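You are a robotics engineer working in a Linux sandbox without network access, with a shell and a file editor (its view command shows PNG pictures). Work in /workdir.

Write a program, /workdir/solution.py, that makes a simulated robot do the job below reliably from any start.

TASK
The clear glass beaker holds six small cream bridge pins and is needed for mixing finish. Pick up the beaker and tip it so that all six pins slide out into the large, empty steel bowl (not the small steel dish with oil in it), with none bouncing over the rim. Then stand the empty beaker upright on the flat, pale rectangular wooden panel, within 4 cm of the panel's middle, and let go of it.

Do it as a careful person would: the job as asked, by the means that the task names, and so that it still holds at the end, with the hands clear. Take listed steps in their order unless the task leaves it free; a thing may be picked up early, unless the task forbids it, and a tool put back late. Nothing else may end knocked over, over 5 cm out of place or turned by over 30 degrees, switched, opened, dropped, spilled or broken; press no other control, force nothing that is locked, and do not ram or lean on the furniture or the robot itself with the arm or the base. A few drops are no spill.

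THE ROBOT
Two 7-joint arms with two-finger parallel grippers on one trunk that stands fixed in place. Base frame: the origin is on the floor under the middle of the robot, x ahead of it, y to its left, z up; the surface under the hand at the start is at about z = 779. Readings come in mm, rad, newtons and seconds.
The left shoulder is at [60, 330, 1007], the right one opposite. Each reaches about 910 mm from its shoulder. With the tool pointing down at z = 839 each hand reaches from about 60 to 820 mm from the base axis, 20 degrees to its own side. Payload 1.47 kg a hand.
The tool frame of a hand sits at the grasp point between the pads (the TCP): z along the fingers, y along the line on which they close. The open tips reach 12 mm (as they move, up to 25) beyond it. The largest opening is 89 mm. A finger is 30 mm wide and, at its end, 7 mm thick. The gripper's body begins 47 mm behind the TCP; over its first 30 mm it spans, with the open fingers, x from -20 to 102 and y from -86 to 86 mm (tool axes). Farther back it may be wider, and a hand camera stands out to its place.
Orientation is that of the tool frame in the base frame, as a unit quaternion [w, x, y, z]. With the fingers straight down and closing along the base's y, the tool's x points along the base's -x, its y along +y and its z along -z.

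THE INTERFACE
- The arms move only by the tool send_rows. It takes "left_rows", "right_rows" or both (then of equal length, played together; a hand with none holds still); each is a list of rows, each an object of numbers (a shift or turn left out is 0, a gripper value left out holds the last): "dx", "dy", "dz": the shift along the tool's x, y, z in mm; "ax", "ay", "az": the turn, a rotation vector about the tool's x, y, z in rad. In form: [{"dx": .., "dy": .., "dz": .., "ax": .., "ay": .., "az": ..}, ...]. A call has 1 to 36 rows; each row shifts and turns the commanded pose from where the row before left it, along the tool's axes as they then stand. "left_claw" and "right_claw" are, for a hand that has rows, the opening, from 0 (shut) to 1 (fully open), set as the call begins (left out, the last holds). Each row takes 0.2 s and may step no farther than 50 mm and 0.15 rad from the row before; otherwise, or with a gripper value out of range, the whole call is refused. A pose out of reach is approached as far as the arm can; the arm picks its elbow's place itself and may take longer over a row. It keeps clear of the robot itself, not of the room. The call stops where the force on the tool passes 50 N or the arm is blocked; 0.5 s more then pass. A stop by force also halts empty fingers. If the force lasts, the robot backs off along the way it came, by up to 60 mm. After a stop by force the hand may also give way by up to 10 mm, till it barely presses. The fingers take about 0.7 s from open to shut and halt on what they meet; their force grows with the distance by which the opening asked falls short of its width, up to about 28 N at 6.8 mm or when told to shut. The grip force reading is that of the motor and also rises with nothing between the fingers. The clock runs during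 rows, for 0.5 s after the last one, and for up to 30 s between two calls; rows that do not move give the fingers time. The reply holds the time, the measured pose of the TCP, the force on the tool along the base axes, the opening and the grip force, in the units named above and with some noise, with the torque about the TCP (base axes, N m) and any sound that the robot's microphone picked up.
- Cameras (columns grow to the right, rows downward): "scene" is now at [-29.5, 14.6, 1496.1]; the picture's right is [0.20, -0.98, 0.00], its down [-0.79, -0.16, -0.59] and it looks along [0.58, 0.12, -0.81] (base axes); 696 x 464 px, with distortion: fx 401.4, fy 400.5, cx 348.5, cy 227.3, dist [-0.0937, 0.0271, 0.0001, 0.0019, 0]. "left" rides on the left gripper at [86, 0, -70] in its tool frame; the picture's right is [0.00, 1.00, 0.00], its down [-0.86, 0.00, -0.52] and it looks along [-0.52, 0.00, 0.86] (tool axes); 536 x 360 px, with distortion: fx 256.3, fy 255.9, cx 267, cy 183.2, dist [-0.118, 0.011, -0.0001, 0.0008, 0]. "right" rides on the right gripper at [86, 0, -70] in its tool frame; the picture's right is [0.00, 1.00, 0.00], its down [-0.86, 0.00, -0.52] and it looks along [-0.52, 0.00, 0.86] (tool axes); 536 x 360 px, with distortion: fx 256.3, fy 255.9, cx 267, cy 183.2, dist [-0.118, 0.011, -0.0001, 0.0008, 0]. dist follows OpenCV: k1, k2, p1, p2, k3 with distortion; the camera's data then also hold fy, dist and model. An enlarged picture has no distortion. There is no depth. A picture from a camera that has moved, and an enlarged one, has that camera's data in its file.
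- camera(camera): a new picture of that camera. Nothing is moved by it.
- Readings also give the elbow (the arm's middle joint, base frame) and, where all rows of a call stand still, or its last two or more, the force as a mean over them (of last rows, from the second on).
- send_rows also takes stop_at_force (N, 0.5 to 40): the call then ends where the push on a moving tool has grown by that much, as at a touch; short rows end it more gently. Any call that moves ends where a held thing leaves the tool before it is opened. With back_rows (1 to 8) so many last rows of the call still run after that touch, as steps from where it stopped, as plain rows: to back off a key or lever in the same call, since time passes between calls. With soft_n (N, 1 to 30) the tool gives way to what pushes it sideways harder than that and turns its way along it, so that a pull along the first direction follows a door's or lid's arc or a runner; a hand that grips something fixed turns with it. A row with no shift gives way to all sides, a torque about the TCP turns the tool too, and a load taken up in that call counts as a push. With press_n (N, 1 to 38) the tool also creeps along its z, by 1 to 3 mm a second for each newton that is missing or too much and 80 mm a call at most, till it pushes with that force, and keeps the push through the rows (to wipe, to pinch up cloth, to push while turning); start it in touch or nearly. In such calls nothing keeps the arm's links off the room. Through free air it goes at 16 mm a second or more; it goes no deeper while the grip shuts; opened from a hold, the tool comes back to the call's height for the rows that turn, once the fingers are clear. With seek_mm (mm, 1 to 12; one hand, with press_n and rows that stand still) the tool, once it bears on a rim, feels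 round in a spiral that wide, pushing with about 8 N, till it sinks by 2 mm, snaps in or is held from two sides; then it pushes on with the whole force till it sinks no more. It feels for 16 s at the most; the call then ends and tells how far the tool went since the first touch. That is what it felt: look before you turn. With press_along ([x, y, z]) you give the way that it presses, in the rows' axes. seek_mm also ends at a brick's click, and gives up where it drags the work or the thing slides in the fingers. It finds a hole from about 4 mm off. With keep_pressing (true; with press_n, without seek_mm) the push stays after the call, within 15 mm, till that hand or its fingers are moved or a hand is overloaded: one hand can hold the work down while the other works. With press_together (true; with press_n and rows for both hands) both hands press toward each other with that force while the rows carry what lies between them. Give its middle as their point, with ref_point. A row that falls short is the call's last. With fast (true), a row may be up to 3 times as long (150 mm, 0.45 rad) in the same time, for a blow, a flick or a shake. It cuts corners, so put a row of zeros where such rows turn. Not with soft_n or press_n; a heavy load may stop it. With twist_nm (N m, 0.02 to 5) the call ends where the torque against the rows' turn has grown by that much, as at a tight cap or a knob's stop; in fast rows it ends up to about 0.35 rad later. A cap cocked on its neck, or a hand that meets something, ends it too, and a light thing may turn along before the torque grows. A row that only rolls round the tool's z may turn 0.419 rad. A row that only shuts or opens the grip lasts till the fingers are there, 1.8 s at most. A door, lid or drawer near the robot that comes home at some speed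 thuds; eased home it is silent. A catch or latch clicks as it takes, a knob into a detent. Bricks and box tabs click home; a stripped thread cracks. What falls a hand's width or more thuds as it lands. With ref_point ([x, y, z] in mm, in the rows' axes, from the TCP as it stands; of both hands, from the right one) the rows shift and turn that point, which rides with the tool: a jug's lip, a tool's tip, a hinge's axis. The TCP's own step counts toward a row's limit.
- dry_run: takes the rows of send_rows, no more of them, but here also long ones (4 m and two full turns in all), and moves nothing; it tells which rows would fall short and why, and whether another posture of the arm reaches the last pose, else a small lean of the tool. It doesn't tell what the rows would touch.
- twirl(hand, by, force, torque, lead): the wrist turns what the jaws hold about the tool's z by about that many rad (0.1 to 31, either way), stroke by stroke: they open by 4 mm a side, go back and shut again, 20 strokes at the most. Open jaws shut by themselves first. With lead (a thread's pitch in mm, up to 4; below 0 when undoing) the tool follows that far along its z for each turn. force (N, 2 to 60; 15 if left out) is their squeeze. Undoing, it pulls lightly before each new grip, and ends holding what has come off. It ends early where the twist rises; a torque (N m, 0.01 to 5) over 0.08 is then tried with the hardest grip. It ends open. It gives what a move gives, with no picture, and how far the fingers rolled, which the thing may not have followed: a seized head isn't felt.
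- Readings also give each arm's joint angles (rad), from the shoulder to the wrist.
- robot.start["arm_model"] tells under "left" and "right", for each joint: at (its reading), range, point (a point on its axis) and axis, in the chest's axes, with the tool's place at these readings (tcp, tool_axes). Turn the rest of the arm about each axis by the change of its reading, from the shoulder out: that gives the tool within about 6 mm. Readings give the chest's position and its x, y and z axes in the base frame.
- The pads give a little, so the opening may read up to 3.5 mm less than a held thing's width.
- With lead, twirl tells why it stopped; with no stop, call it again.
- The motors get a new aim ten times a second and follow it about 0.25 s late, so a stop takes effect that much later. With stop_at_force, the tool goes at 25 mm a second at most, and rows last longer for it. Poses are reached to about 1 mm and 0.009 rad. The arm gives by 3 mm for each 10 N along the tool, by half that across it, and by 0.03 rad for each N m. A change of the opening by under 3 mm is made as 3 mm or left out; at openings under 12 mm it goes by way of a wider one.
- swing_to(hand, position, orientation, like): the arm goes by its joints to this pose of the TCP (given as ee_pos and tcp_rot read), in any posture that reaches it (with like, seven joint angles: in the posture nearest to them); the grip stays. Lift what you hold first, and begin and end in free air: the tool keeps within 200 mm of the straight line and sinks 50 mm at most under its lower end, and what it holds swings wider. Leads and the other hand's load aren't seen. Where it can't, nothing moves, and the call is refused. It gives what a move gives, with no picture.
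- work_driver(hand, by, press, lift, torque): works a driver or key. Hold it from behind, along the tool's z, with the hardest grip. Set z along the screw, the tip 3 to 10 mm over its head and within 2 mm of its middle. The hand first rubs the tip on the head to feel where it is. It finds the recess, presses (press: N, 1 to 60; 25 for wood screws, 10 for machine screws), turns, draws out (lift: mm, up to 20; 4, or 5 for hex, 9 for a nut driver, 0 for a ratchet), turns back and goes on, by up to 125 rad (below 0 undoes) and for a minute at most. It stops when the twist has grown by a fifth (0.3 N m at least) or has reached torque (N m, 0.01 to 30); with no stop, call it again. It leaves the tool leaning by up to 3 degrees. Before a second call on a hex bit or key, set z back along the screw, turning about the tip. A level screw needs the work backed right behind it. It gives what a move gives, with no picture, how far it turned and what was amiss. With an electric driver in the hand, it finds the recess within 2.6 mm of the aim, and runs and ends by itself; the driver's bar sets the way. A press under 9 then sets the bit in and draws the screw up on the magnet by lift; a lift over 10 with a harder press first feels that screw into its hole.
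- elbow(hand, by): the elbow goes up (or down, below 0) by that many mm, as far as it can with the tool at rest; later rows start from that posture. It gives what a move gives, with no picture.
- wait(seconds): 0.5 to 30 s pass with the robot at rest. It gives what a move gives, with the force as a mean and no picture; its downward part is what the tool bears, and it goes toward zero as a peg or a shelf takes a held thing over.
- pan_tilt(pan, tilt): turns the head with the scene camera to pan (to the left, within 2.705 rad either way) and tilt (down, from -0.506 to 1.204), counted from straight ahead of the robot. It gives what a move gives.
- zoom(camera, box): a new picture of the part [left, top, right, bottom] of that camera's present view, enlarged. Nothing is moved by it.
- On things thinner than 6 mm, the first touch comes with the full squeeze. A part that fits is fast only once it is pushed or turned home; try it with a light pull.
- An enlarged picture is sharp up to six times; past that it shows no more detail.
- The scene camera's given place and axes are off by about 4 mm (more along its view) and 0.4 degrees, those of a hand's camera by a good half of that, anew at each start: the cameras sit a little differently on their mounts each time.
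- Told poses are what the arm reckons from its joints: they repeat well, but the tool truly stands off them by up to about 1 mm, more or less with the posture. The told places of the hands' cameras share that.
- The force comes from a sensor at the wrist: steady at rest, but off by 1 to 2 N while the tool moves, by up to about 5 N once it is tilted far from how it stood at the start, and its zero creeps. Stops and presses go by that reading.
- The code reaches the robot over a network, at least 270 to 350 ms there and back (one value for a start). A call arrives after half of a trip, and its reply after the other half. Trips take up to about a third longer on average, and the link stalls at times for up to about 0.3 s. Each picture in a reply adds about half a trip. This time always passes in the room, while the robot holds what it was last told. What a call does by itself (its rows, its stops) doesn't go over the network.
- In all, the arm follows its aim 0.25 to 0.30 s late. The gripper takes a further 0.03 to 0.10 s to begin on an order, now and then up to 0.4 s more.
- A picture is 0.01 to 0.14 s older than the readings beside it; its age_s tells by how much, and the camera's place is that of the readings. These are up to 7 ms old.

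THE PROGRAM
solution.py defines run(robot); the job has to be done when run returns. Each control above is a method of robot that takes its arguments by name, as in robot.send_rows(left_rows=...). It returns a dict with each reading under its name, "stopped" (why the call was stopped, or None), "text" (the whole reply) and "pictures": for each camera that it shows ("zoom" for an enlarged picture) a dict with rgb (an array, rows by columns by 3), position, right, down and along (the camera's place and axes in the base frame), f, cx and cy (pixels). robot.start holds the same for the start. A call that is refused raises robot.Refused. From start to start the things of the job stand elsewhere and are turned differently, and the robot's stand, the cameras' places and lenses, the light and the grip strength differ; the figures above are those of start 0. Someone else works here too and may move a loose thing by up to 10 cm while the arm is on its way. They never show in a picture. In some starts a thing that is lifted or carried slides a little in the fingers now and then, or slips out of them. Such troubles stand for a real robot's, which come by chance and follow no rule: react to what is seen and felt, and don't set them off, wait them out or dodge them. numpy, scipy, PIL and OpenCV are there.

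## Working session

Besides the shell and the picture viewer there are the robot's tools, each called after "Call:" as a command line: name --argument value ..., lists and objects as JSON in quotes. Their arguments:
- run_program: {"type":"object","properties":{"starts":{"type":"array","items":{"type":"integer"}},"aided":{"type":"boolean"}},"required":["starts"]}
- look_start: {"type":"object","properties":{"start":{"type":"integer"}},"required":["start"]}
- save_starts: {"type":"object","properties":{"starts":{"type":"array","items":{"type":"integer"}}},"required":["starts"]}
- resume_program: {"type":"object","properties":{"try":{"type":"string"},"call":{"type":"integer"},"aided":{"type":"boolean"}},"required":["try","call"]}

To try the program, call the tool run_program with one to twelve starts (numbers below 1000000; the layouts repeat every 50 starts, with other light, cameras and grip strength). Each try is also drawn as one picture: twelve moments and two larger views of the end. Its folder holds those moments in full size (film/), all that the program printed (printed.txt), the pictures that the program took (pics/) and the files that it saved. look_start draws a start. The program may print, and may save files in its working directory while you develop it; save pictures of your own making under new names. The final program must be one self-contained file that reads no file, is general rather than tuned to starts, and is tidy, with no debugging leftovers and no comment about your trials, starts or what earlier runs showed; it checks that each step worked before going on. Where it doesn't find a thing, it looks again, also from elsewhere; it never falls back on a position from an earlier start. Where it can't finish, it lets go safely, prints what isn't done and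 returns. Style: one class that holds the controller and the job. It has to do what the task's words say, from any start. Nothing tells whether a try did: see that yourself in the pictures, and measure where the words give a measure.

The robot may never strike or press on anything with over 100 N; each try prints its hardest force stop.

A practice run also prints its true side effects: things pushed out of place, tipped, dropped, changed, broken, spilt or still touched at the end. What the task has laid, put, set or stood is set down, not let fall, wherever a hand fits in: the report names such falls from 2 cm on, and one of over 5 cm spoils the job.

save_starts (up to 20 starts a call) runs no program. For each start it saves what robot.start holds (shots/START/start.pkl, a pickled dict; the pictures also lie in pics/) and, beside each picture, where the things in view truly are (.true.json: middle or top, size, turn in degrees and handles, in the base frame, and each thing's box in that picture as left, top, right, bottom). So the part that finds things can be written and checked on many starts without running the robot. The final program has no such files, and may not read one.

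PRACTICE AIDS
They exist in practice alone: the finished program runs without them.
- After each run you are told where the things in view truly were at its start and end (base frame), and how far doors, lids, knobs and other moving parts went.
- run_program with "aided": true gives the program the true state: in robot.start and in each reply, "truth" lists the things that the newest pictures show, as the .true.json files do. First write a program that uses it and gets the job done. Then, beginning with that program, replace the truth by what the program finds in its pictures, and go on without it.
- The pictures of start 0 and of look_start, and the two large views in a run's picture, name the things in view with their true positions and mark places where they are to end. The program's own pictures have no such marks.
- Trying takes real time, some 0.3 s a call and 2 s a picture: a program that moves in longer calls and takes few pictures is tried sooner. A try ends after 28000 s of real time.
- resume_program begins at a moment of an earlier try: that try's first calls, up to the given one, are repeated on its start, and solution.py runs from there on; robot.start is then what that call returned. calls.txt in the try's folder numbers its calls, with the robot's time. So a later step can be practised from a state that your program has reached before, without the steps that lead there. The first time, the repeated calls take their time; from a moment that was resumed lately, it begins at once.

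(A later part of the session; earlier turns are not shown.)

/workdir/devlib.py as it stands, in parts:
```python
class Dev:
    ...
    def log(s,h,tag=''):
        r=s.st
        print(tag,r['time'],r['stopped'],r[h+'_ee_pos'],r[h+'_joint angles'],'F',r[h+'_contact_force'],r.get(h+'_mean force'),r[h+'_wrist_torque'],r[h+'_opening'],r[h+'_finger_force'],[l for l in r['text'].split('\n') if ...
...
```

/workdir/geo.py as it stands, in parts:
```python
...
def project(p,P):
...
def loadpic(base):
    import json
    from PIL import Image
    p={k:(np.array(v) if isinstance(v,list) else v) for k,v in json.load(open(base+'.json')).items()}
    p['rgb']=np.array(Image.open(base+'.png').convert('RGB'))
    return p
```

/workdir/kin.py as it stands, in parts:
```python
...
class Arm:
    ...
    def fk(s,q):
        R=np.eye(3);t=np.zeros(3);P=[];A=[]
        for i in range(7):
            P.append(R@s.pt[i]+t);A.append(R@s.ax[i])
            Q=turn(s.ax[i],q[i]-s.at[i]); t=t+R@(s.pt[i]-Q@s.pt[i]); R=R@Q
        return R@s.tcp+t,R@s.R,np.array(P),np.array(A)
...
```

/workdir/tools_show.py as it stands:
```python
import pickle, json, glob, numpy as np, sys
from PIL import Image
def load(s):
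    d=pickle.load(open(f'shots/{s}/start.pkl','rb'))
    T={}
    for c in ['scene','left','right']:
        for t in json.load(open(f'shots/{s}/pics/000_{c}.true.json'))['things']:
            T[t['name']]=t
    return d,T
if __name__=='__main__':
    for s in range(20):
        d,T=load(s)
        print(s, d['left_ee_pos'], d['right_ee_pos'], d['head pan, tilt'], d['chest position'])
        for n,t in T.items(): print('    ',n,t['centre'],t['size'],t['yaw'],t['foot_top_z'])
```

View /workdir/pics/a.png

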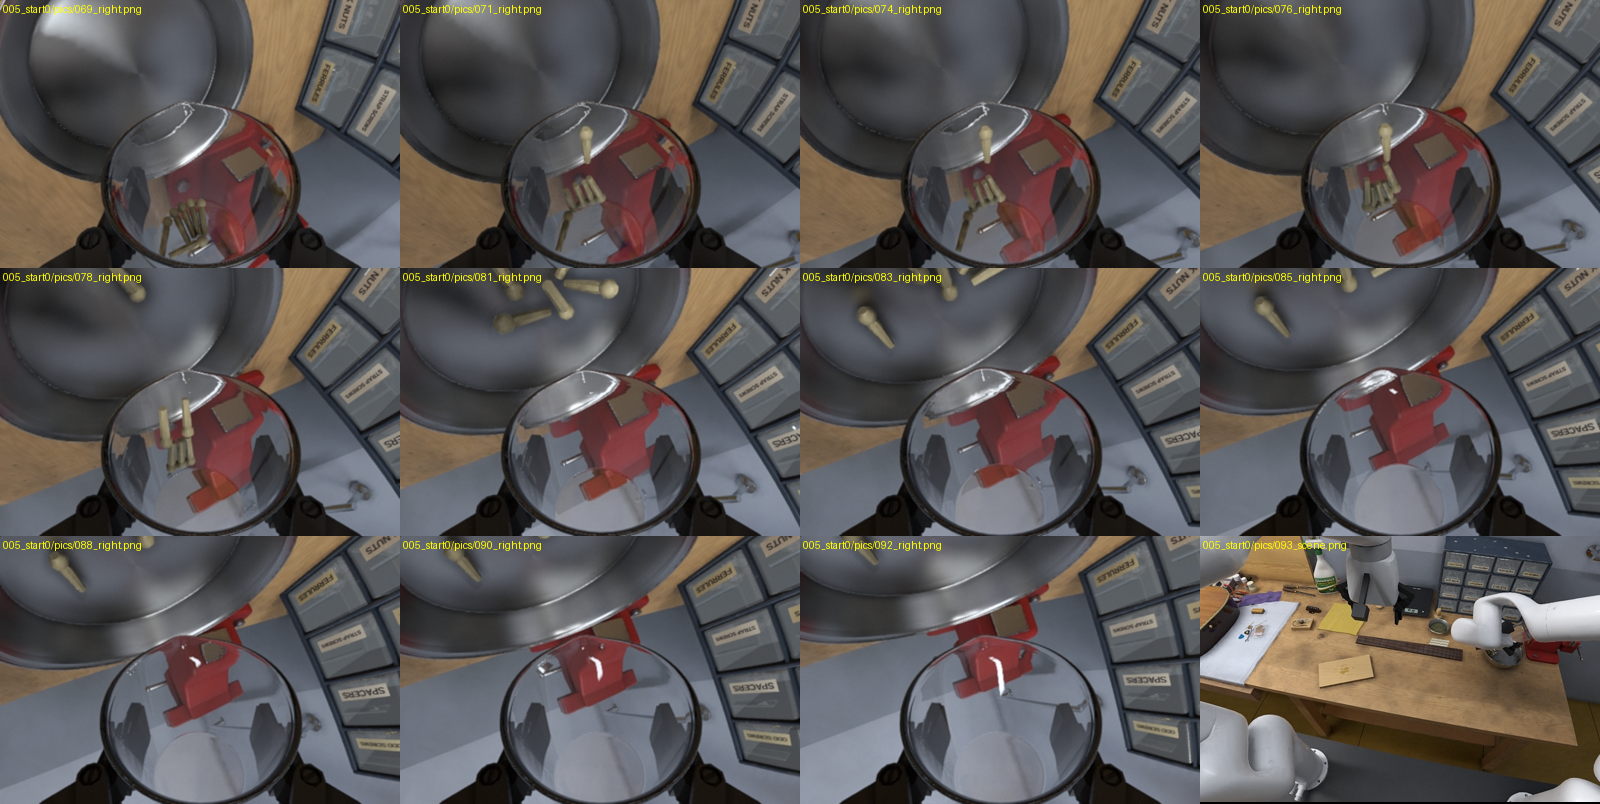

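View /workdir/runs/005_start0/film.png

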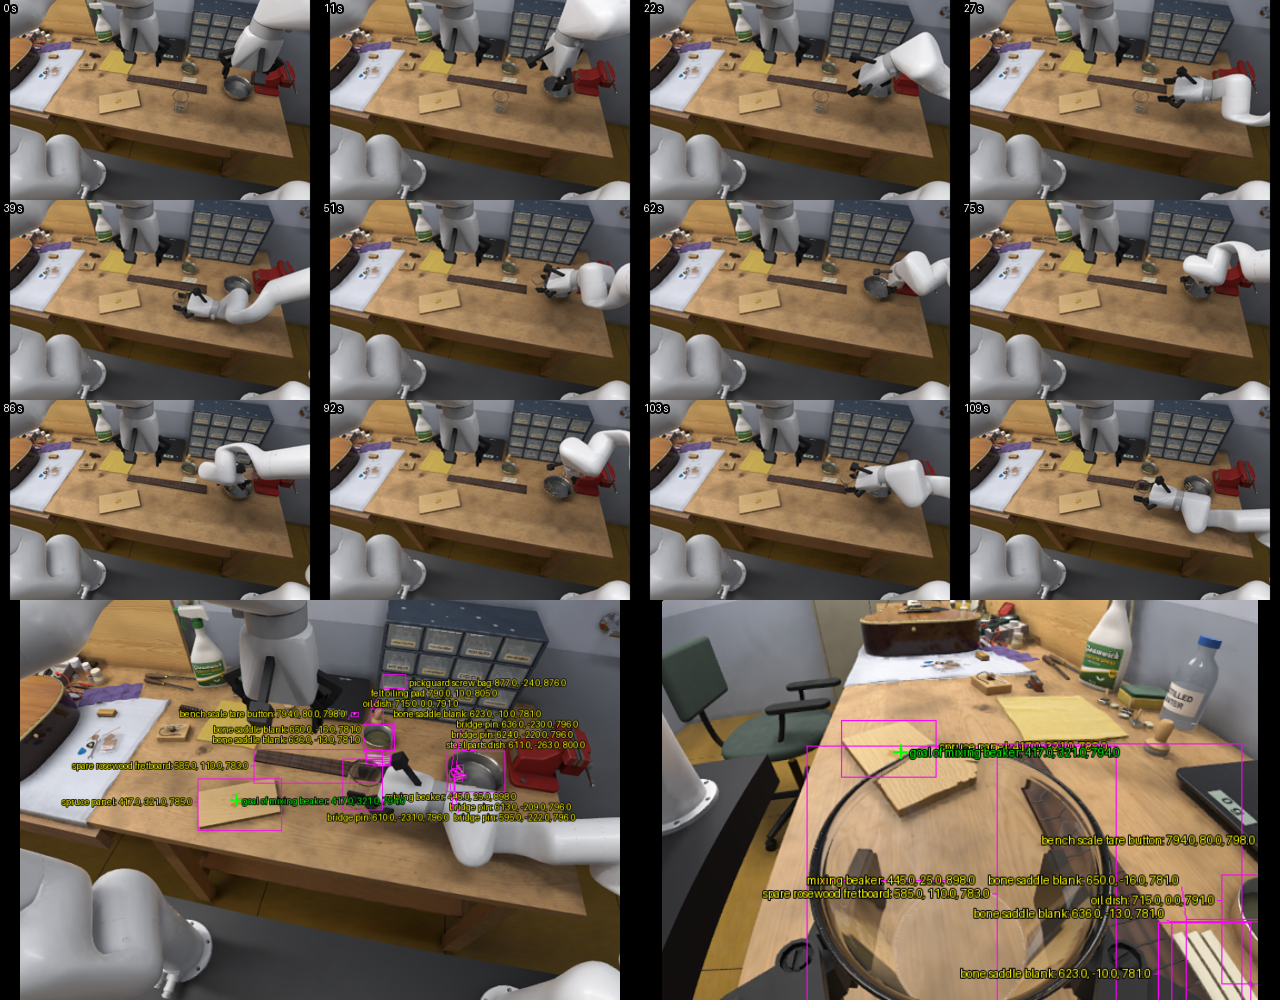

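```bash
cd /workdir && python3 - <<'E'
from tools_show import *
from kin import *
np.set_printoptions(precision=3,suppress=True,linewidth=200)
d,T=load(0); A=Arm(d,'right')
L=pickle.load(open('runs/005_start0/log.pkl','rb'))
for k in range(0,len(L)-1):
    q0=np.array(L[k][0]);q1=np.array(L[k+1][0])
    p0,R0,P,Ax=A.fk((q0+q1)/2); J=np.vstack([np.cross(Ax,p0-P).T/1000,Ax.T])
    n=np.linalg.svd(J)[2][-1]; n*=np.sign(n[0]+1e-9)
    if k%2==0: print(k,q0,'null %.3f'%(n@(q1-q0)),'|dq| %.3f'%np.linalg.norm(q1-q0),n.round(2),'fkerr %.1f'%np.linalg.norm(A.fk(q0)[0]-L[k][1]),P[3].round())
E
```

```text
0 [ 1.073 -0.447 -0.393  1.967 -0.168  1.592 -2.429] null -0.003 |dq| 0.109 [ 0.75 -0.13 -0.53 -0.01 -0.26  0.05  0.27] fkerr 0.8 [  38. -410. 1293.]
2 [ 1.023 -0.417 -0.37   1.979 -0.147  1.555 -2.22 ] null -0.003 |dq| 0.098 [ 0.75 -0.11 -0.55 -0.01 -0.24  0.04  0.25] fkerr 0.5 [  38. -401. 1296.]
4 [ 0.976 -0.387 -0.347  1.993 -0.129  1.517 -2.014] null -0.002 |dq| 0.106 [ 0.75 -0.1  -0.57 -0.01 -0.23  0.03  0.23] fkerr 0.5 [  38. -392. 1297.]
6 [ 0.93  -0.36  -0.33   2.005 -0.112  1.477 -1.813] null -0.002 |dq| 0.116 [ 0.74 -0.08 -0.59 -0.01 -0.22  0.03  0.21] fkerr 0.2 [  40. -383. 1299.]
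8 [ 0.89  -0.326 -0.305  2.011 -0.101  1.445 -1.595] null -0.002 |dq| 0.108 [ 0.74 -0.07 -0.61 -0.   -0.2   0.02  0.19] fkerr 0.7 [  44. -374. 1301.]
10 [ 0.853 -0.293 -0.288  2.012 -0.082  1.417 -1.391] null -0.004 |dq| 0.119 [ 0.74 -0.06 -0.62 -0.   -0.19  0.02  0.17] fkerr 0.7 [  48. -366. 1302.]
12 [ 0.817 -0.269 -0.265  2.026 -0.07   1.372 -1.169] null -0.004 |dq| 0.105 [ 0.73 -0.05 -0.64 -0.   -0.17  0.01  0.15] fkerr 0.5 [  52. -358. 1303.]
14 [ 0.787 -0.237 -0.243  2.03  -0.068  1.339 -0.951] null -0.005 |dq| 0.113 [ 0.73 -0.04 -0.65 -0.   -0.15  0.01  0.14] fkerr 0.4 [  57. -350. 1304.]
16 [ 0.768 -0.267 -0.264  2.114  0.019  1.21  -0.894] null -0.004 |dq| 0.186 [ 0.72 -0.06 -0.63  0.   -0.22 -0.01  0.18] fkerr 0.6 [  45. -364. 1302.]
18 [ 0.82  -0.354 -0.37   2.295  0.19   0.972 -1.026] null -0.005 |dq| 0.202 [ 0.68 -0.1  -0.6   0.02 -0.32 -0.06  0.25] fkerr 1.1 [  34. -388. 1298.]
20 [ 0.89  -0.401 -0.476  2.442  0.431  0.766 -1.248] null -0.001 |dq| 0.279 [ 0.63 -0.15 -0.57  0.04 -0.39 -0.14  0.29] fkerr 0.2 [  36. -405. 1294.]
22 [ 1.052 -0.424 -0.66   2.543  0.775  0.618 -1.588] null 0.002 |dq| 0.347 [ 0.6  -0.24 -0.53  0.05 -0.41 -0.25  0.28] fkerr 0.8 [  53. -422. 1290.]
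24 [ 1.312 -0.452 -0.939  2.595  1.196  0.557 -2.054] null 0.002 |dq| 0.379 [ 0.56 -0.41 -0.45  0.04 -0.34 -0.42  0.16] fkerr 0.6 [  84. -437. 1284.]
26 [ 1.583 -0.408 -1.306  2.588  1.539  0.745 -2.489] null -0.040 |dq| 0.419 [ 0.23 -0.68 -0.12 -0.   -0.27 -0.63 -0.01] fkerr 0.9 [ 124. -432. 1279.]
28 [ 1.967 -0.449 -1.754  2.574  1.66   0.862 -2.745] null -0.000 |dq| 0.219 [ 0.32  0.61 -0.38  0.01  0.23  0.58  0.05] fkerr 0.4 [ 172. -443. 1259.]
30 [ 2.164 -0.63  -1.979  2.532  1.639  0.778 -2.904] null 0.021 |dq| 0.161 [ 0.42  0.53 -0.44  0.01  0.23  0.54  0.03] fkerr 0.8 [ 216. -463. 1223.]
32 [ 2.325 -0.764 -2.073  2.454  1.702  0.709 -3.023] null 0.013 |dq| 0.146 [ 0.41  0.53 -0.44  0.03  0.2   0.55  0.11] fkerr 0.3 [ 253. -454. 1196.]
34 [ 2.613 -0.728 -2.218  2.351  1.873  0.773 -3.06 ] null -0.014 |dq| 0.128 [ 0.48  0.45 -0.52  0.04  0.15  0.48  0.17] fkerr 0.7 [ 261. -404. 1214.]
36 [ 2.519 -0.588 -2.089  2.395  1.873  0.771 -2.93 ] null 0.022 |dq| 0.144 [ 0.47  0.47 -0.53  0.04  0.14  0.47  0.17] fkerr 0.6 [ 225. -397. 1246.]
38 [ 2.402 -0.396 -2.002  2.435  1.845  0.773 -2.796] null 0.013 |dq| 0.175 [ 0.53  0.4  -0.61  0.03  0.13  0.4   0.11] fkerr 1.0 [ 178. -377. 1277.]
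40 [ 2.309 -0.209 -1.986  2.438  1.716  0.731 -2.628] null -0.023 |dq| 0.133 [ 0.63  0.25 -0.69  0.01  0.1   0.25  0.03] fkerr 0.9 [ 142. -351. 1293.]
42 [ 2.234 -0.084 -1.981  2.426  1.566  0.67  -2.506] null -0.025 |dq| 0.144 [ 0.68  0.1  -0.71 -0.    0.06  0.11 -0.01] fkerr 0.6 [ 123. -333. 1298.]
44 [ 2.187 -0.045 -1.983  2.395  1.358  0.56  -2.377] null -0.027 |dq| 0.143 [ 0.69  0.06 -0.71 -0.01  0.06  0.06 -0.02] fkerr 0.7 [ 118. -330. 1299.]
46 [ 2.15  -0.063 -1.988  2.37   1.096  0.428 -2.227] null 0.153 |dq| 0.265 [ 0.69  0.07 -0.7  -0.02  0.12  0.07 -0.07] fkerr 0.7 [ 123. -337. 1298.]
48 [ 2.276 -0.093 -2.159  2.354  0.735  0.283 -1.997] null -0.034 |dq| 0.310 [ 0.66  0.09 -0.66 -0.03  0.27  0.06 -0.2 ] fkerr 1.5 [ 132. -348. 1295.]
50 [ 2.393 -0.14  -2.375  2.33   0.18   0.201 -1.613] null -0.175 |dq| 1.066 [ 0.61  0.07 -0.57  0.02  0.44 -0.02 -0.33] fkerr 0.7 [ 151. -357. 1289.]
52 [ 2.695 -0.195 -2.698  2.283 -0.819  0.227 -0.771] null -0.126 |dq| 0.254 [ 0.65  0.08 -0.67  0.04  0.27 -0.11 -0.19] fkerr 1.0 [ 164. -354. 1285.]
54 [ 2.628 -0.23  -2.543  2.227 -1.18   0.433 -0.48 ] null -0.121 |dq| 0.180 [ 0.65  0.12 -0.7   0.02  0.2  -0.17 -0.1 ] fkerr 0.9 [ 172. -359. 1281.]
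56 [ 2.606 -0.283 -2.398  2.183 -1.323  0.684 -0.389] null -0.013 |dq| 0.142 [ 0.62  0.17 -0.7   0.01  0.19 -0.23 -0.06] fkerr 0.7 [ 184. -359. 1276.]
58 [ 2.66  -0.353 -2.328  2.142 -1.422  0.935 -0.356] null -0.089 |dq| 0.163 [ 0.58  0.24 -0.69  0.01  0.22 -0.3  -0.04] fkerr 0.5 [ 203. -360. 1266.]
60 [ 2.71  -0.44  -2.253  2.098 -1.506  1.201 -0.353] null -0.094 |dq| 0.160 [ 0.53  0.31 -0.66  0.    0.25 -0.36 -0.01] fkerr 0.5 [ 223. -358. 1254.]
62 [ 2.77  -0.539 -2.199  2.046 -1.587  1.454 -0.382] null -0.099 |dq| 0.175 [ 0.47  0.36 -0.63 -0.    0.29 -0.41  0.01] fkerr 1.1 [ 247. -354. 1237.]
64 [ 2.684 -0.546 -2.101  2.044 -1.58   1.475 -0.414] null -0.007 |dq| 0.228 [ 0.44  0.4  -0.62  0.    0.29 -0.42 -0.01] fkerr 0.5 [ 226. -373. 1250.]
66 [ 2.414 -0.417 -1.963  2.103 -1.447  1.18  -0.438] null -0.004 |dq| 0.249 [ 0.41  0.44 -0.6   0.02  0.32 -0.42 -0.06] fkerr 1.1 [ 185. -389. 1271.]
68 [ 2.11  -0.344 -1.794  2.14  -1.285  0.918 -0.52 ] null 0.044 |dq| 0.267 [ 0.26  0.53 -0.47  0.04  0.44 -0.46 -0.17] fkerr 0.3 [ 152. -402. 1281.]
70 [ 1.84  -0.354 -1.595  2.199 -1.107  0.735 -0.602] null -0.006 |dq| 0.114 [ 0.05 -0.58  0.16 -0.07 -0.56  0.48  0.29] fkerr 1.0 [ 138. -423. 1279.]
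72 [ 1.759 -0.485 -1.491  2.26  -1.014  0.665 -0.618] null -0.007 |dq| 0.093 [ 0.13 -0.55  0.05 -0.08 -0.6   0.43  0.35] fkerr 1.1 [ 138. -459. 1264.]
74 [ 1.749 -0.614 -1.475  2.334 -0.962  0.555 -0.614] null -0.007 |dq| 0.104 [ 0.1  -0.51  0.02 -0.08 -0.64  0.39  0.4 ] fkerr 0.9 [ 144. -491. 1243.]
76 [ 1.789 -0.749 -1.522  2.398 -0.922  0.424 -0.618] null -0.007 |dq| 0.115 [ 0.05 -0.45  0.02 -0.09 -0.68  0.34  0.46] fkerr 0.5 [ 159. -518. 1216.]
78 [ 1.861 -0.866 -1.611  2.461 -0.913  0.255 -0.607] null -0.004 |dq| 0.141 [ 0.   -0.35  0.   -0.1  -0.72  0.27  0.52] fkerr 0.6 [ 182. -535. 1186.]
80 [ 1.969 -1.007 -1.737  2.501 -0.922  0.079 -0.632] null 0.000 |dq| 0.184 [ 0.01  0.21  0.04  0.12  0.75 -0.16 -0.59] fkerr 0.7 [ 215. -544. 1144.]
82 [ 2.105 -1.176 -1.876  2.512 -0.949 -0.119 -0.681] null 0.002 |dq| 0.175 [ 0.03 -0.02 -0.1  -0.13 -0.73  0.02  0.66] fkerr 1.1 [ 254. -541. 1088.]
```

```bash
cd /workdir && python3 - <<'E'
from tools_show import *
from kin import *; from geo import *
d,T=load(0); A=Arm(d,'right')
tiles=[]
for base,q in (('runs/004_start0/pics/017_zoom',[2.616,-0.401,-2.436,2.522,1.751,1.04,-2.89]),('runs/004_start0/pics/031_zoom',[2.733,-0.407,-2.316,2.417,1.925,0.904,-2.848]),('runs/004_start0/pics/029_zoom',[2.733,-0.407,-2.316,2.417,1.925,0.904,-2.848]),('runs/005_start0/pics/093_scene',[2.803,-0.606,-2.171,2.016,-1.635,1.597,-0.403])):
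    pic=loadpic(base); im=pic['rgb'].copy()
    p,R,P,Ax=A.fk(np.array(q))
    S=[(0,42,8,12),(0,-42,8,12),(0,45,-15,15),(0,-45,-15,15),(0,68,-62,18),(0,-68,-62,18),(0,22,-80,34),(0,-22,-80,34),(0,15,-115,38),(0,-15,-115,38),(86,0,-70,22),(0,0,-170,42),(0,0,-215,42)]
    C=[(p+R@np.array(s[:3]),s[3]) for s in S]+[(P[5],65),(P[3],65)]+[(P[5]+Ax[4]*-0+ (P[3]-P[5])*t,55) for t in (.25,.5,.75)]+[(P[5]+Ax[5]*45,45),(P[5]-Ax[5]*45,45)]
    for c,r in C:
        uv=project(pic,c); k=r*pic['f']/((c-pic['position'])@pic['along'])
        if abs(uv[0])<3000 and k>0: cv2.circle(im,tuple(int(x) for x in uv),int(k),(0,255,0),1)
    tiles.append(cv2.resize(im,(696,460)))
Image.fromarray(np.vstack([np.hstack(tiles[:2]),np.hstack(tiles[2:])])).save('pics/a.png')
E
```

```text
(no output)
```

View /workdir/pics/a.png

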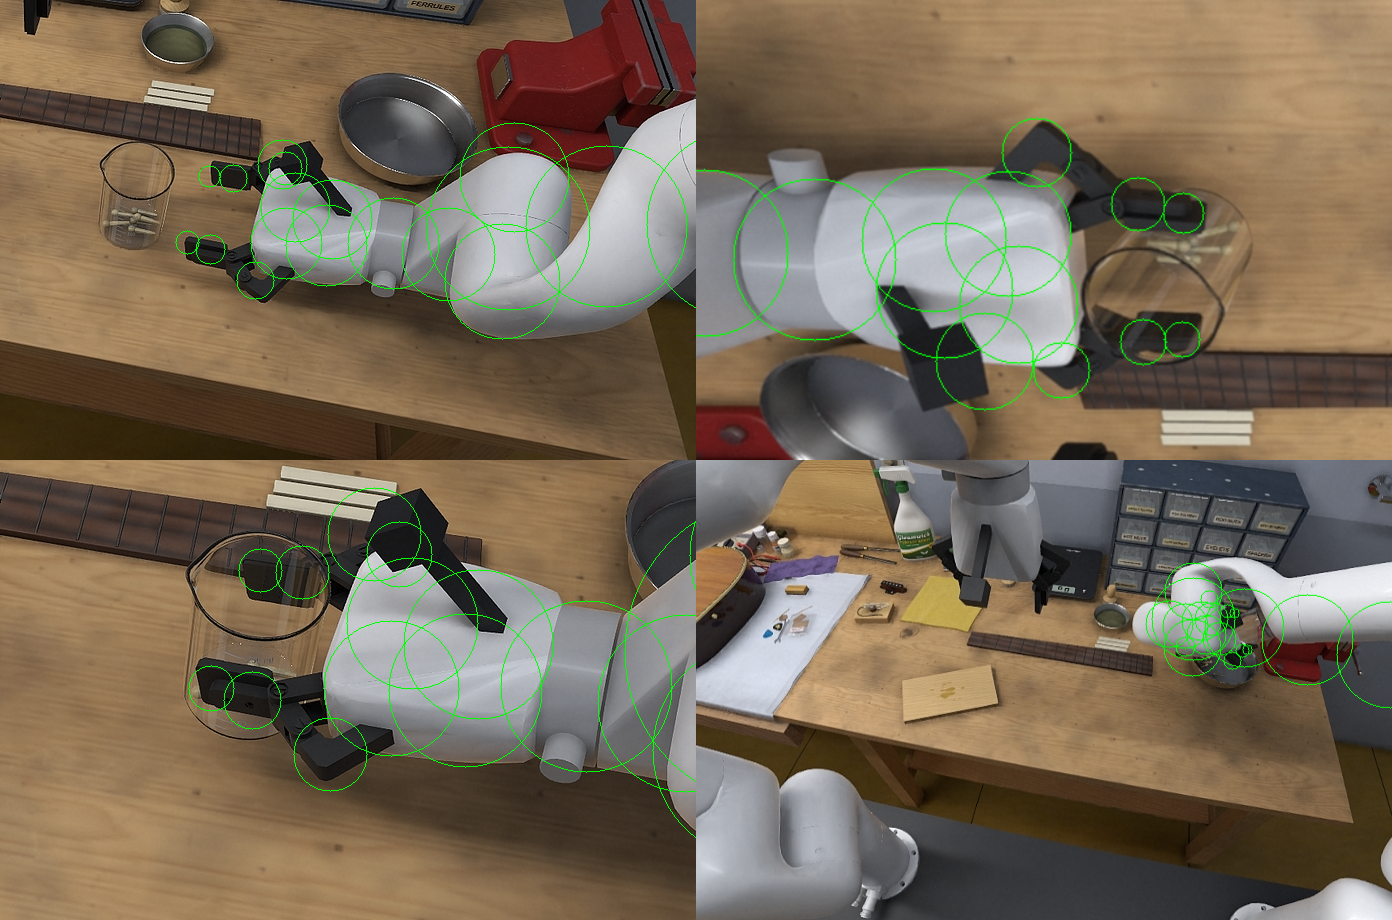

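```bash
cd /workdir && python3 - <<'E'
from tools_show import *
from geo import *
np.set_printoptions(precision=2,suppress=True,linewidth=200)
tiles=[]
for s in range(40):
    d,T=load(s); row=[]
    pn=np.array(T['spruce panel']['centre']); w=np.array(T['steel parts dish']['centre']); b=np.array(T['mixing beaker']['centre'])
    for c in ('scene','left','right'):
        p=d['pictures'][c]
        def col(c0,z,r0,r1):
            a=np.linspace(0,6.28,60)[:,None]; r=np.linspace(r0,r1,8)[None]
            P=np.dstack([c0[0]+r*np.cos(a),c0[1]+r*np.sin(a),z+0*a*r]); m=project(p,P).reshape(-1,2).round().astype(int)
            ok=(m[:,0]>=0)&(m[:,1]>=0)&(m[:,0]<p['rgb'].shape[1])&(m[:,1]<p['rgb'].shape[0])
            if ok.mean()<.5: return np.full(3,np.nan)
            L=np.log(p['rgb'][m[ok,1],m[ok,0]]+4.)
            return np.median(np.c_[L[:,1],L[:,0]-L[:,2],L[:,1]-L[:,0]],0)
        wood=col(b,779,70,110)
        row+=[wood,col(pn,791,30,50)-col(pn,779,120,135),col(w,821,10,65)]
    if s<20: print(s,*[str(r) for r in row[:6]],row[8])
    if s in (0,1,2,8,12,13,21,22,29,31,36,38):
        p=d['pictures']['scene']
        x,y=np.meshgrid(pn[0]+np.arange(200,-200,-1.5),pn[1]+np.arange(200,-200,-1.5),indexing='ij')
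        m=project(p,np.dstack([x,y,0*x+791])).astype(np.float32)
        im=cv2.remap(p['rgb'],m[...,0],m[...,1],cv2.INTER_LINEAR); L=np.log(im+4.)
        h=np.clip((L[...,1]-L[...,0]+0.35)*900,0,255).astype(np.uint8)
        tiles.append(np.hstack([im,np.dstack([h]*3)]))
Image.fromarray(np.vstack([np.hstack(tiles[i*3:i*3+3]) for i in range(4)])).save('pics/a.png')
E
```

```text
0 [ 4.81  0.55 -0.22] [ 0.13 -0.02  0.04] [ 4.34 -0.03  0.01] [ 4.91  0.53 -0.21] [ 0.13 -0.01  0.03] [ 4.56 -0.03  0.01] [ 4.39 -0.07  0.03]
1 [ 4.91  0.56 -0.19] [ 0.23 -0.05  0.05] [4.52 0.02 0.01] [ 4.74  0.57 -0.23] [ 0.2  -0.04  0.04] [ 4.45  0.02 -0.03] [ 4.56  0.06 -0.03]
2 [ 4.96  0.62 -0.24] [ 0.21 -0.04  0.04] [ 4.36  0.11 -0.06] [ 5.02  0.57 -0.2 ] [ 0.19 -0.03  0.04] [ 4.71  0.02 -0.01] [4.47 0.03 0.  ]
3 [ 4.82  0.54 -0.22] [ 0.16 -0.03  0.04] [ 4.54 -0.02  0.  ] [ 4.83  0.56 -0.24] [ 0.16 -0.02  0.04] [ 4.64  0.02 -0.03] [ 4.72  0.01 -0.03]
4 [ 4.88  0.56 -0.2 ] [ 0.18 -0.05  0.04] [4.48 0.01 0.01] [ 4.96  0.48 -0.16] [ 0.17 -0.04  0.04] [ 4.64 -0.09  0.05] [ 4.62 -0.06  0.03]
5 [ 4.96  0.45 -0.14] [ 0.21 -0.02  0.04] [ 4.56 -0.09  0.06] [ 4.93  0.54 -0.18] [0.2  0.01 0.03] [4.65 0.   0.02] [4.52 0.01 0.  ]
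6 [ 4.95  0.55 -0.21] [ 0.16 -0.05  0.05] [4.49 0.01 0.  ] [ 4.82  0.55 -0.2 ] [ 0.17 -0.03  0.04] [4.48 0.   0.01] [ 4.42  0.02 -0.02]
7 [ 4.92  0.64 -0.24] [ 0.19 -0.04  0.04] [ 4.58  0.09 -0.04] [ 4.94  0.51 -0.17] [ 0.16 -0.03  0.03] [ 4.57 -0.02  0.03] [ 4.58 -0.02  0.02]
8 [ 4.77  0.52 -0.21] [ 0.28 -0.05  0.05] [ 4.11 -0.02  0.  ] [ 5.16  0.46 -0.18] [ 0.21 -0.1   0.08] [nan nan nan] [ 4.7  -0.11  0.03]
9 [ 4.96  0.63 -0.26] [ 0.24 -0.06  0.05] [ 4.56  0.06 -0.05] [ 5.01  0.49 -0.18] [ 0.23 -0.07  0.06] [ 4.64 -0.04  0.01] [ 4.52  0.02 -0.02]
10 [ 4.78  0.58 -0.22] [ 0.15 -0.03  0.05] [4.49 0.01 0.  ] [ 4.79  0.59 -0.23] [ 0.13 -0.02  0.04] [ 4.5   0.05 -0.02] [ 4.57  0.05 -0.04]
11 [ 4.91  0.55 -0.2 ] [ 0.23 -0.06  0.05] [ 4.61 -0.01  0.  ] [ 4.98  0.55 -0.22] [ 0.21 -0.04  0.04] [ 4.67  0.01 -0.02] [ 4.75 -0.02  0.  ]
12 [ 4.79  0.61 -0.25] [ 0.17 -0.03  0.05] [ 4.5   0.03 -0.02] [ 4.86  0.6  -0.25] [ 0.15 -0.02  0.04] [ 4.58  0.04 -0.04] [ 4.44  0.07 -0.06]
13 [ 4.91  0.57 -0.21] [ 0.25 -0.06  0.05] [4.06 0.01 0.  ] [ 5.12  0.46 -0.17] [ 0.24 -0.06  0.04] [ 4.76 -0.08  0.03] [ 4.6  -0.04  0.03]
14 [ 4.89  0.5  -0.17] [ 0.27 -0.04  0.05] [ 4.48 -0.04  0.03] [ 4.8   0.63 -0.25] [ 0.24 -0.04  0.04] [ 4.47  0.09 -0.05] [4.43 0.02 0.02]
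15 [ 5.06  0.52 -0.19] [ 0.29 -0.03  0.04] [ 4.03 -0.01  0.  ] [ 4.96  0.53 -0.2 ] [ 0.29 -0.02  0.04] [ 4.62 -0.    0.  ] [ 4.53 -0.04  0.02]
16 [ 4.77  0.53 -0.21] [ 0.17 -0.04  0.05] [ 4.18 -0.04  0.01] [ 4.79  0.57 -0.26] [ 0.16 -0.04  0.05] [ 4.51  0.02 -0.04] [ 4.36  0.03 -0.04]
17 [ 4.77  0.46 -0.16] [ 0.1  -0.03  0.05] [ 4.26 -0.1   0.05] [ 4.77  0.46 -0.16] [ 0.08 -0.02  0.04] [ 4.39 -0.1   0.05] [ 4.5  -0.07  0.02]
18 [ 4.73  0.61 -0.23] [ 0.18 -0.02  0.05] [ 4.28  0.05 -0.01] [ 4.75  0.6  -0.22] [ 0.21 -0.01  0.05] [ 4.49  0.05 -0.01] [ 4.42  0.07 -0.03]
19 [ 5.    0.54 -0.21] [ 0.13 -0.05  0.04] [ 4.52  0.03 -0.02] [ 4.96  0.58 -0.24] [ 0.12 -0.04  0.04] [ 4.51  0.06 -0.04] [ 4.36  0.06 -0.05]
```

View /workdir/pics/a.png

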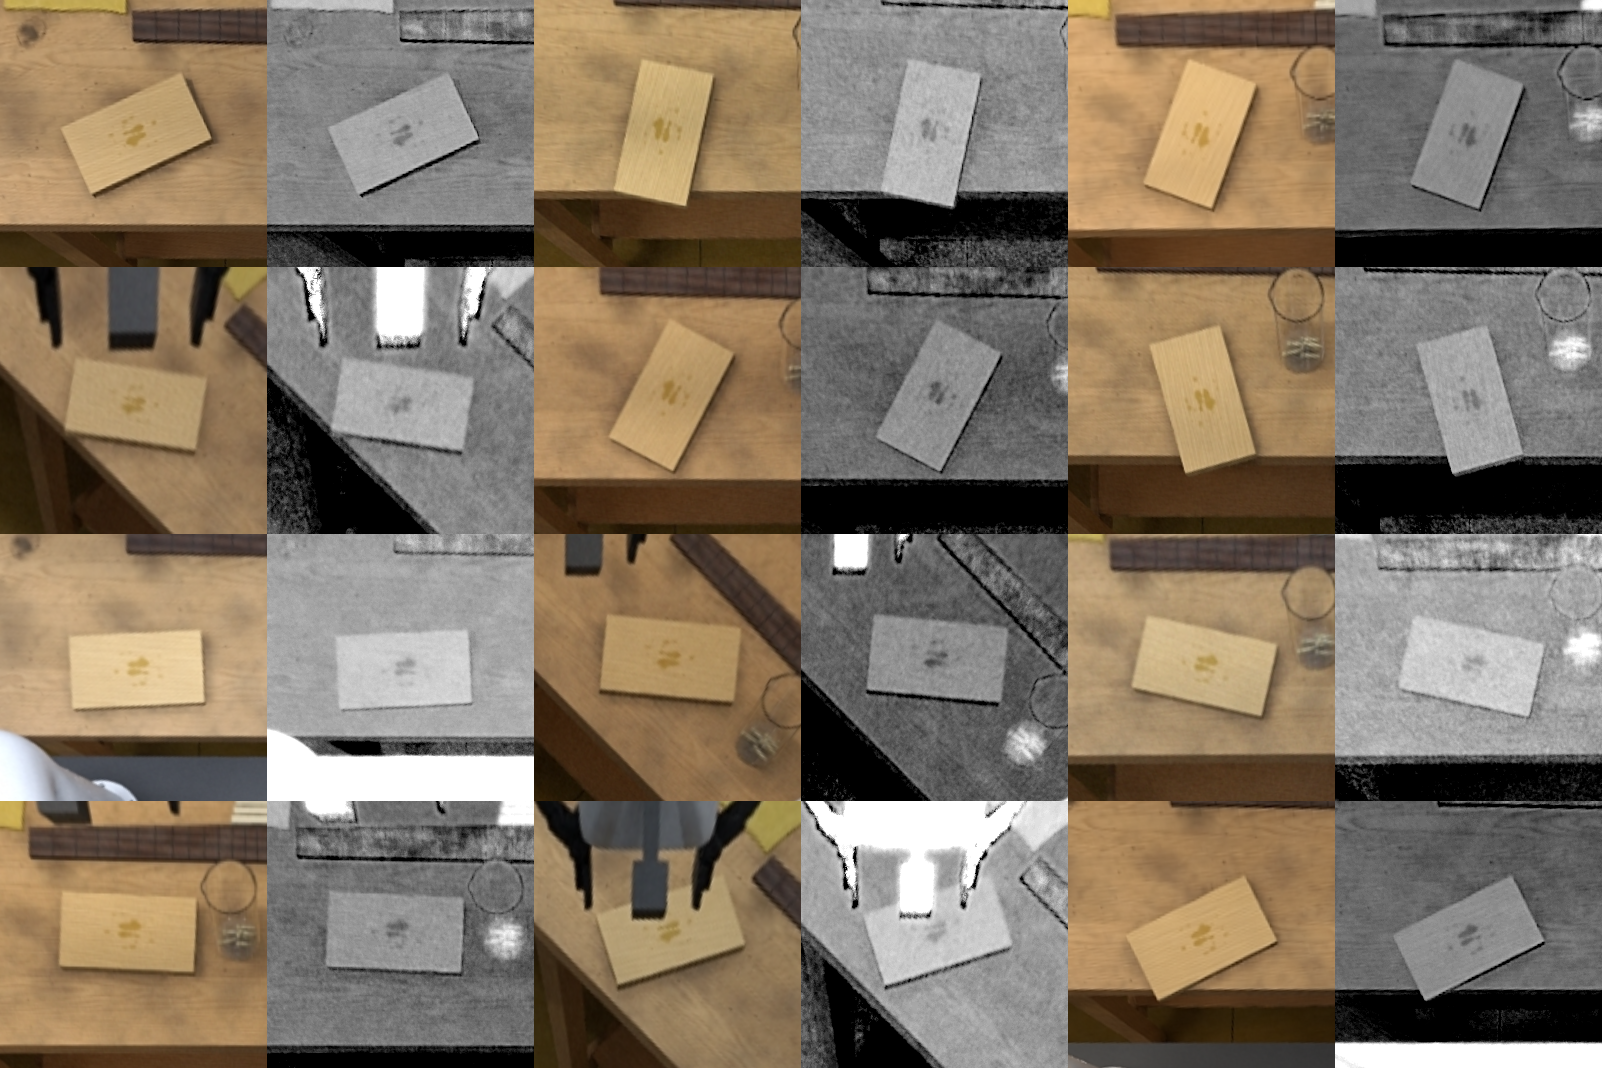

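```bash
cd /workdir && cat > vis.py <<'E'
import numpy as np, cv2
from geo import project
TABLE=779.
BEAKER_R,BEAKER_H=34.5,94.
BOWL_R,BOWL_H=73.5,42.
PANEL=(200.,110.,12.)
def overhead(pic,centre,z,n,step):
    k=(np.arange(2*n+1)-n)*step
    X,Y=np.meshgrid(centre[0]+k,centre[1]+k,indexing='ij')
    uv=project(pic,np.dstack([X,Y,np.full_like(X,z)])).astype(np.float32)
    px=step*pic['f']/np.linalg.norm(np.r_[centre[:2],z]-pic['position'])
    img=cv2.GaussianBlur(pic['rgb'].astype(np.float32),(0,0),max(0.5,0.45*px))
    img=cv2.remap(img,uv[...,0],uv[...,1],cv2.INTER_LINEAR)
    H,W=pic['rgb'].shape[:2]
    seen=(uv[...,0]>1)&(uv[...,0]<W-2)&(uv[...,1]>1)&(uv[...,1]<H-2)
    L=np.log(img+4)
    return L[...,1],L[...,0]-L[...,2],L[...,1]-L[...,0],seen
def outline(kind,yaw=0.):
    if kind=='panel':
        a,b=PANEL[0]/2,PANEL[1]/2
        P=[(x,s*b,0,s) for s in (1,-1) for x in np.linspace(-.88,.88,10)*a]+[(s*a,y,s,0) for s in (1,-1) for y in np.linspace(-.82,.82,8)*b]
        P=np.array(P);R=np.array([[np.cos(yaw),np.sin(yaw)],[-np.sin(yaw),np.cos(yaw)]])
        return P[:,:2]@R,P[:,2:]@R
    a=np.arange(48)*2*np.pi/48; n=np.c_[np.cos(a),np.sin(a)]
    return n*(BEAKER_R if kind=='beaker' else BOWL_R),n
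def scores(pic,kind,centre,reach,step,yaws=(0.,),gap=None):
    z=TABLE+{'beaker':BEAKER_H,'bowl':BOWL_H,'panel':PANEL[2]}[kind]
    m=int(reach/step); pad=int({'beaker':45,'bowl':90,'panel':130}[kind]/step)+2
    light,warm,hue,seen=overhead(pic,centre,z,m+pad,step)
    def at(img,o):
        i,j=np.round(o/step).astype(int)+pad
        return img[i:i+2*m+1,j:j+2*m+1]
    grey=np.clip((0.38-warm)/0.2,0,1)*(light>3.2)
    wood=(warm>0.25)&(warm<0.85)&(light>4.3)
    pale=np.where(wood,light+4*hue,0).astype(np.float32)
    out=[]
    for yaw in yaws:
        tot=np.zeros((2*m+1,)*2,np.float32);cnt=tot.copy()
        for o,n in zip(*outline(kind,yaw)):
            if kind=='beaker':
                d=n*(gap or 4)
                r=np.clip((np.minimum(at(light,o+d),at(light,o-d))-at(light,o))/0.15,-.3,1)*(1-at(grey,o-d)*(1-at(grey,o+d)))
            elif kind=='bowl':
                d=n*(gap or 5)
                r=np.minimum(at(grey,o-d),at(grey,o*.6))*np.maximum(1-at(grey,o+d),0.)
            else:
                d=n*(gap or 5)
                r=np.clip((at(pale,o-d)-at(pale,o+d))/0.2,-.5,1)*at(wood,o-d)*at(wood,o*.7)
            v=at(seen,o+d)&at(seen,o-d); tot+=r*v;cnt+=v
        out.append(tot/np.maximum(cnt,0.75*len(outline(kind)[0])))
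    return np.array(out),m
E
cat > t1.py <<'E'
from tools_show import *
from vis import *
import time
np.set_printoptions(precision=2,suppress=True,linewidth=200)
N={'beaker':'mixing beaker','bowl':'steel parts dish','panel':'spruce panel'}
c0=np.array([500.,-100.])
for s in range(40):
    d,T=load(s); line='%2d '%s
    for kind,step,yaws in (('beaker',2.,(0,)),('bowl',3.,(0,)),('panel',4.,np.radians(np.arange(0,180,5)))):
        for c in ('scene','left','right'):
            t=time.time()
            S,m=scores(d['pictures'][c],kind,c0,750,step,yaws); S=S.max(0)
            k=(np.arange(2*m+1)-m)*step; X,Y=np.meshgrid(c0[0]+k,c0[1]+k,indexing='ij')
            tr=T[N[kind]]['centre']; D=np.hypot(X-tr[0],Y-tr[1])
            line+=' %.2f/%.2f'%(S[D<14].max(),S[D>60].max())
        line+=' |'
    print(line,'%.1f'%(time.time()-t))
E
python3 t1.py
```

```text
 0  0.64/0.25 0.78/0.16 0.82/0.18 | 0.97/0.37 0.95/0.34 0.87/0.37 | 1.00/0.62 0.99/0.57 0.81/0.66 | 0.4
 1  0.62/0.29 0.86/0.16 0.75/0.26 | 0.96/0.37 0.96/0.29 0.97/0.33 | 1.00/0.59 1.00/0.56 1.00/0.64 | 0.4
 2  0.58/0.21 0.89/0.26 0.83/0.21 | 0.67/0.58 0.91/0.31 0.99/0.35 | 1.00/0.60 1.00/0.65 1.00/0.67 | 0.4
 3  0.73/0.23 0.87/0.22 0.76/0.14 | 0.95/0.41 1.00/0.32 1.00/0.31 | 1.00/0.69 1.00/0.53 1.00/0.67 | 0.4
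 4  0.59/0.18 0.77/0.19 0.78/0.19 | 0.83/0.47 0.93/0.29 0.90/0.33 | 0.99/0.64 0.98/0.85 1.00/0.67 | 0.4
 5  0.67/0.20 0.64/0.17 0.69/0.17 | 0.82/0.39 0.95/0.41 0.97/0.33 | 1.00/0.69 1.00/0.56 1.00/0.65 | 0.4
 6  0.66/0.27 0.75/0.19 0.69/0.27 | 0.97/0.46 0.96/0.29 0.98/0.33 | 1.00/0.60 1.00/0.56 1.00/0.64 | 0.4
 7  0.61/0.25 0.70/0.19 0.71/0.23 | 0.72/0.45 0.92/0.31 0.88/0.33 | 0.98/0.62 1.00/0.71 1.00/0.70 | 0.4
 8  0.36/0.21 0.45/0.33 0.59/0.22 | 0.90/0.32 0.00/0.43 0.98/0.40 | 1.00/0.56 1.00/0.69 1.00/0.65 | 0.4
 9  0.48/0.20 0.41/0.28 0.49/0.18 | 0.27/0.46 0.63/0.33 0.99/0.31 | 1.00/0.58 1.00/0.78 0.89/0.66 | 0.4
10  0.59/0.23 0.64/0.18 0.70/0.20 | 0.62/0.51 0.79/0.31 0.85/0.33 | 1.00/0.66 1.00/0.57 1.00/0.67 | 0.4
11  0.50/0.16 0.87/0.20 0.71/0.18 | 0.93/0.46 1.00/0.31 0.97/0.31 | 1.00/0.77 0.97/0.57 0.93/0.68 | 0.4
12  0.65/0.21 0.69/0.16 0.85/0.24 | 0.99/0.33 0.93/0.35 0.96/0.31 | 1.00/0.60 1.00/0.57 1.00/0.65 | 0.4
13  0.56/0.24 0.58/0.24 0.47/0.15 | 0.88/0.46 0.92/0.34 0.95/0.35 | 1.00/0.61 1.00/0.65 1.00/0.70 | 0.4
14  0.52/0.30 0.83/0.24 0.64/0.23 | 0.64/0.46 0.67/0.31 1.00/0.40 | 1.00/0.63 1.00/0.66 1.00/0.70 | 0.4
15  0.67/0.23 0.88/0.25 0.67/0.16 | 0.75/0.31 0.83/0.35 0.95/0.33 | 1.00/0.60 1.00/0.71 1.00/0.68 | 0.4
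16  0.69/0.27 0.79/0.18 0.54/0.16 | 0.86/0.41 0.92/0.39 0.96/0.33 | 1.00/0.59 1.00/0.55 1.00/0.72 | 0.4
17  0.65/0.22 0.76/0.32 0.77/0.27 | 0.82/0.40 0.83/0.31 0.87/0.33 | 1.00/0.61 1.00/0.57 1.00/0.66 | 0.4
18  0.71/0.20 0.70/0.21 0.68/0.28 | 0.95/0.49 0.93/0.28 0.96/0.33 | 1.00/0.56 1.00/0.63 0.97/0.59 | 0.4
19  0.65/0.26 0.78/0.20 0.83/0.25 | 0.85/0.33 0.65/0.32 0.97/0.35 | 1.00/0.67 1.00/0.69 1.00/0.63 | 0.4
20  0.55/0.24 0.67/0.25 0.48/0.19 | 0.38/0.39 0.56/0.28 0.81/0.31 | 1.00/0.67 1.00/0.64 1.00/0.68 | 0.4
21  0.62/0.24 0.83/0.18 0.61/0.18 | 0.61/0.44 0.61/0.31 0.67/0.32 | 1.00/0.60 0.99/0.54 0.93/0.58 | 0.4
22  0.54/0.40 0.59/0.20 0.45/0.21 | 0.00/0.35 0.00/0.41 0.63/0.33 | 0.97/0.63 1.00/0.70 0.64/0.64 | 0.4
23  0.46/0.15 0.62/0.25 0.72/0.19 | 0.91/0.39 0.93/0.34 0.97/0.35 | 1.00/0.65 1.00/0.56 1.00/0.67 | 0.4
24  0.40/0.18 0.61/0.26 0.47/0.21 | 0.38/0.35 0.87/0.36 0.92/0.31 | 1.00/0.59 1.00/0.64 0.81/0.70 | 0.4
25  0.47/0.21 0.82/0.24 0.86/0.27 | 0.94/0.43 0.92/0.44 0.84/0.31 | 1.00/0.84 1.00/0.69 1.00/0.65 | 0.4
26  0.68/0.28 0.83/0.23 0.79/0.17 | 0.82/0.47 0.97/0.32 1.00/0.33 | 1.00/0.61 1.00/0.55 1.00/0.65 | 0.4
27  0.62/0.23 0.74/0.24 0.81/0.23 | 0.87/0.48 0.90/0.33 0.94/0.34 | 1.00/0.58 1.00/0.65 1.00/0.61 | 0.4
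28  0.62/0.22 0.86/0.19 0.92/0.20 | 0.70/0.39 0.86/0.34 0.97/0.33 | 1.00/0.63 1.00/0.64 1.00/0.65 | 0.4
29  0.56/0.21 0.64/0.24 0.45/0.16 | 0.39/0.42 0.52/0.34 0.97/0.32 | 1.00/0.70 1.00/0.67 1.00/0.70 | 0.4
30  0.59/0.28 0.59/0.22 0.47/0.22 | 0.44/0.48 0.97/0.32 0.91/0.33 | 1.00/0.67 1.00/0.63 1.00/0.68 | 0.4
31  0.49/0.23 0.73/0.22 0.49/0.22 | 0.13/0.43 0.30/0.40 0.58/0.34 | 0.98/0.58 1.00/0.62 1.00/0.63 | 0.4
32  0.52/0.26 0.88/0.25 0.69/0.15 | 0.27/0.37 0.59/0.30 0.96/0.33 | 0.96/0.59 0.97/0.63 0.81/0.65 | 0.4
33  0.46/0.19 0.71/0.22 0.58/0.15 | 0.81/0.47 0.98/0.32 0.97/0.31 | 1.00/0.60 1.00/0.68 1.00/0.70 | 0.4
34  0.76/0.22 0.79/0.23 0.59/0.16 | 0.98/0.48 0.99/0.34 1.00/0.29 | 0.97/0.65 0.99/0.56 0.93/0.60 | 0.4
35  0.54/0.18 0.79/0.19 0.72/0.19 | 0.81/0.35 0.95/0.32 0.94/0.36 | 1.00/0.60 1.00/0.72 1.00/0.64 | 0.4
36  0.52/0.26 0.57/0.19 0.45/0.20 | 0.18/0.35 0.00/0.35 0.74/0.31 | 0.83/0.74 1.00/0.72 0.94/0.64 | 0.4
37  0.64/0.15 0.83/0.19 0.72/0.22 | 0.83/0.42 0.92/0.39 1.00/0.32 | 1.00/0.68 1.00/0.57 1.00/0.68 | 0.4
38  0.87/0.21 0.65/0.22 0.88/0.19 | 0.56/0.49 0.62/0.35 0.61/0.31 | 1.00/0.58 0.94/0.57 0.69/0.67 | 0.4
39  0.55/0.18 0.74/0.24 0.71/0.18 | 0.33/0.35 0.90/0.31 0.69/0.31 | 1.00/0.62 1.00/0.68 0.48/0.65 | 0.4
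```

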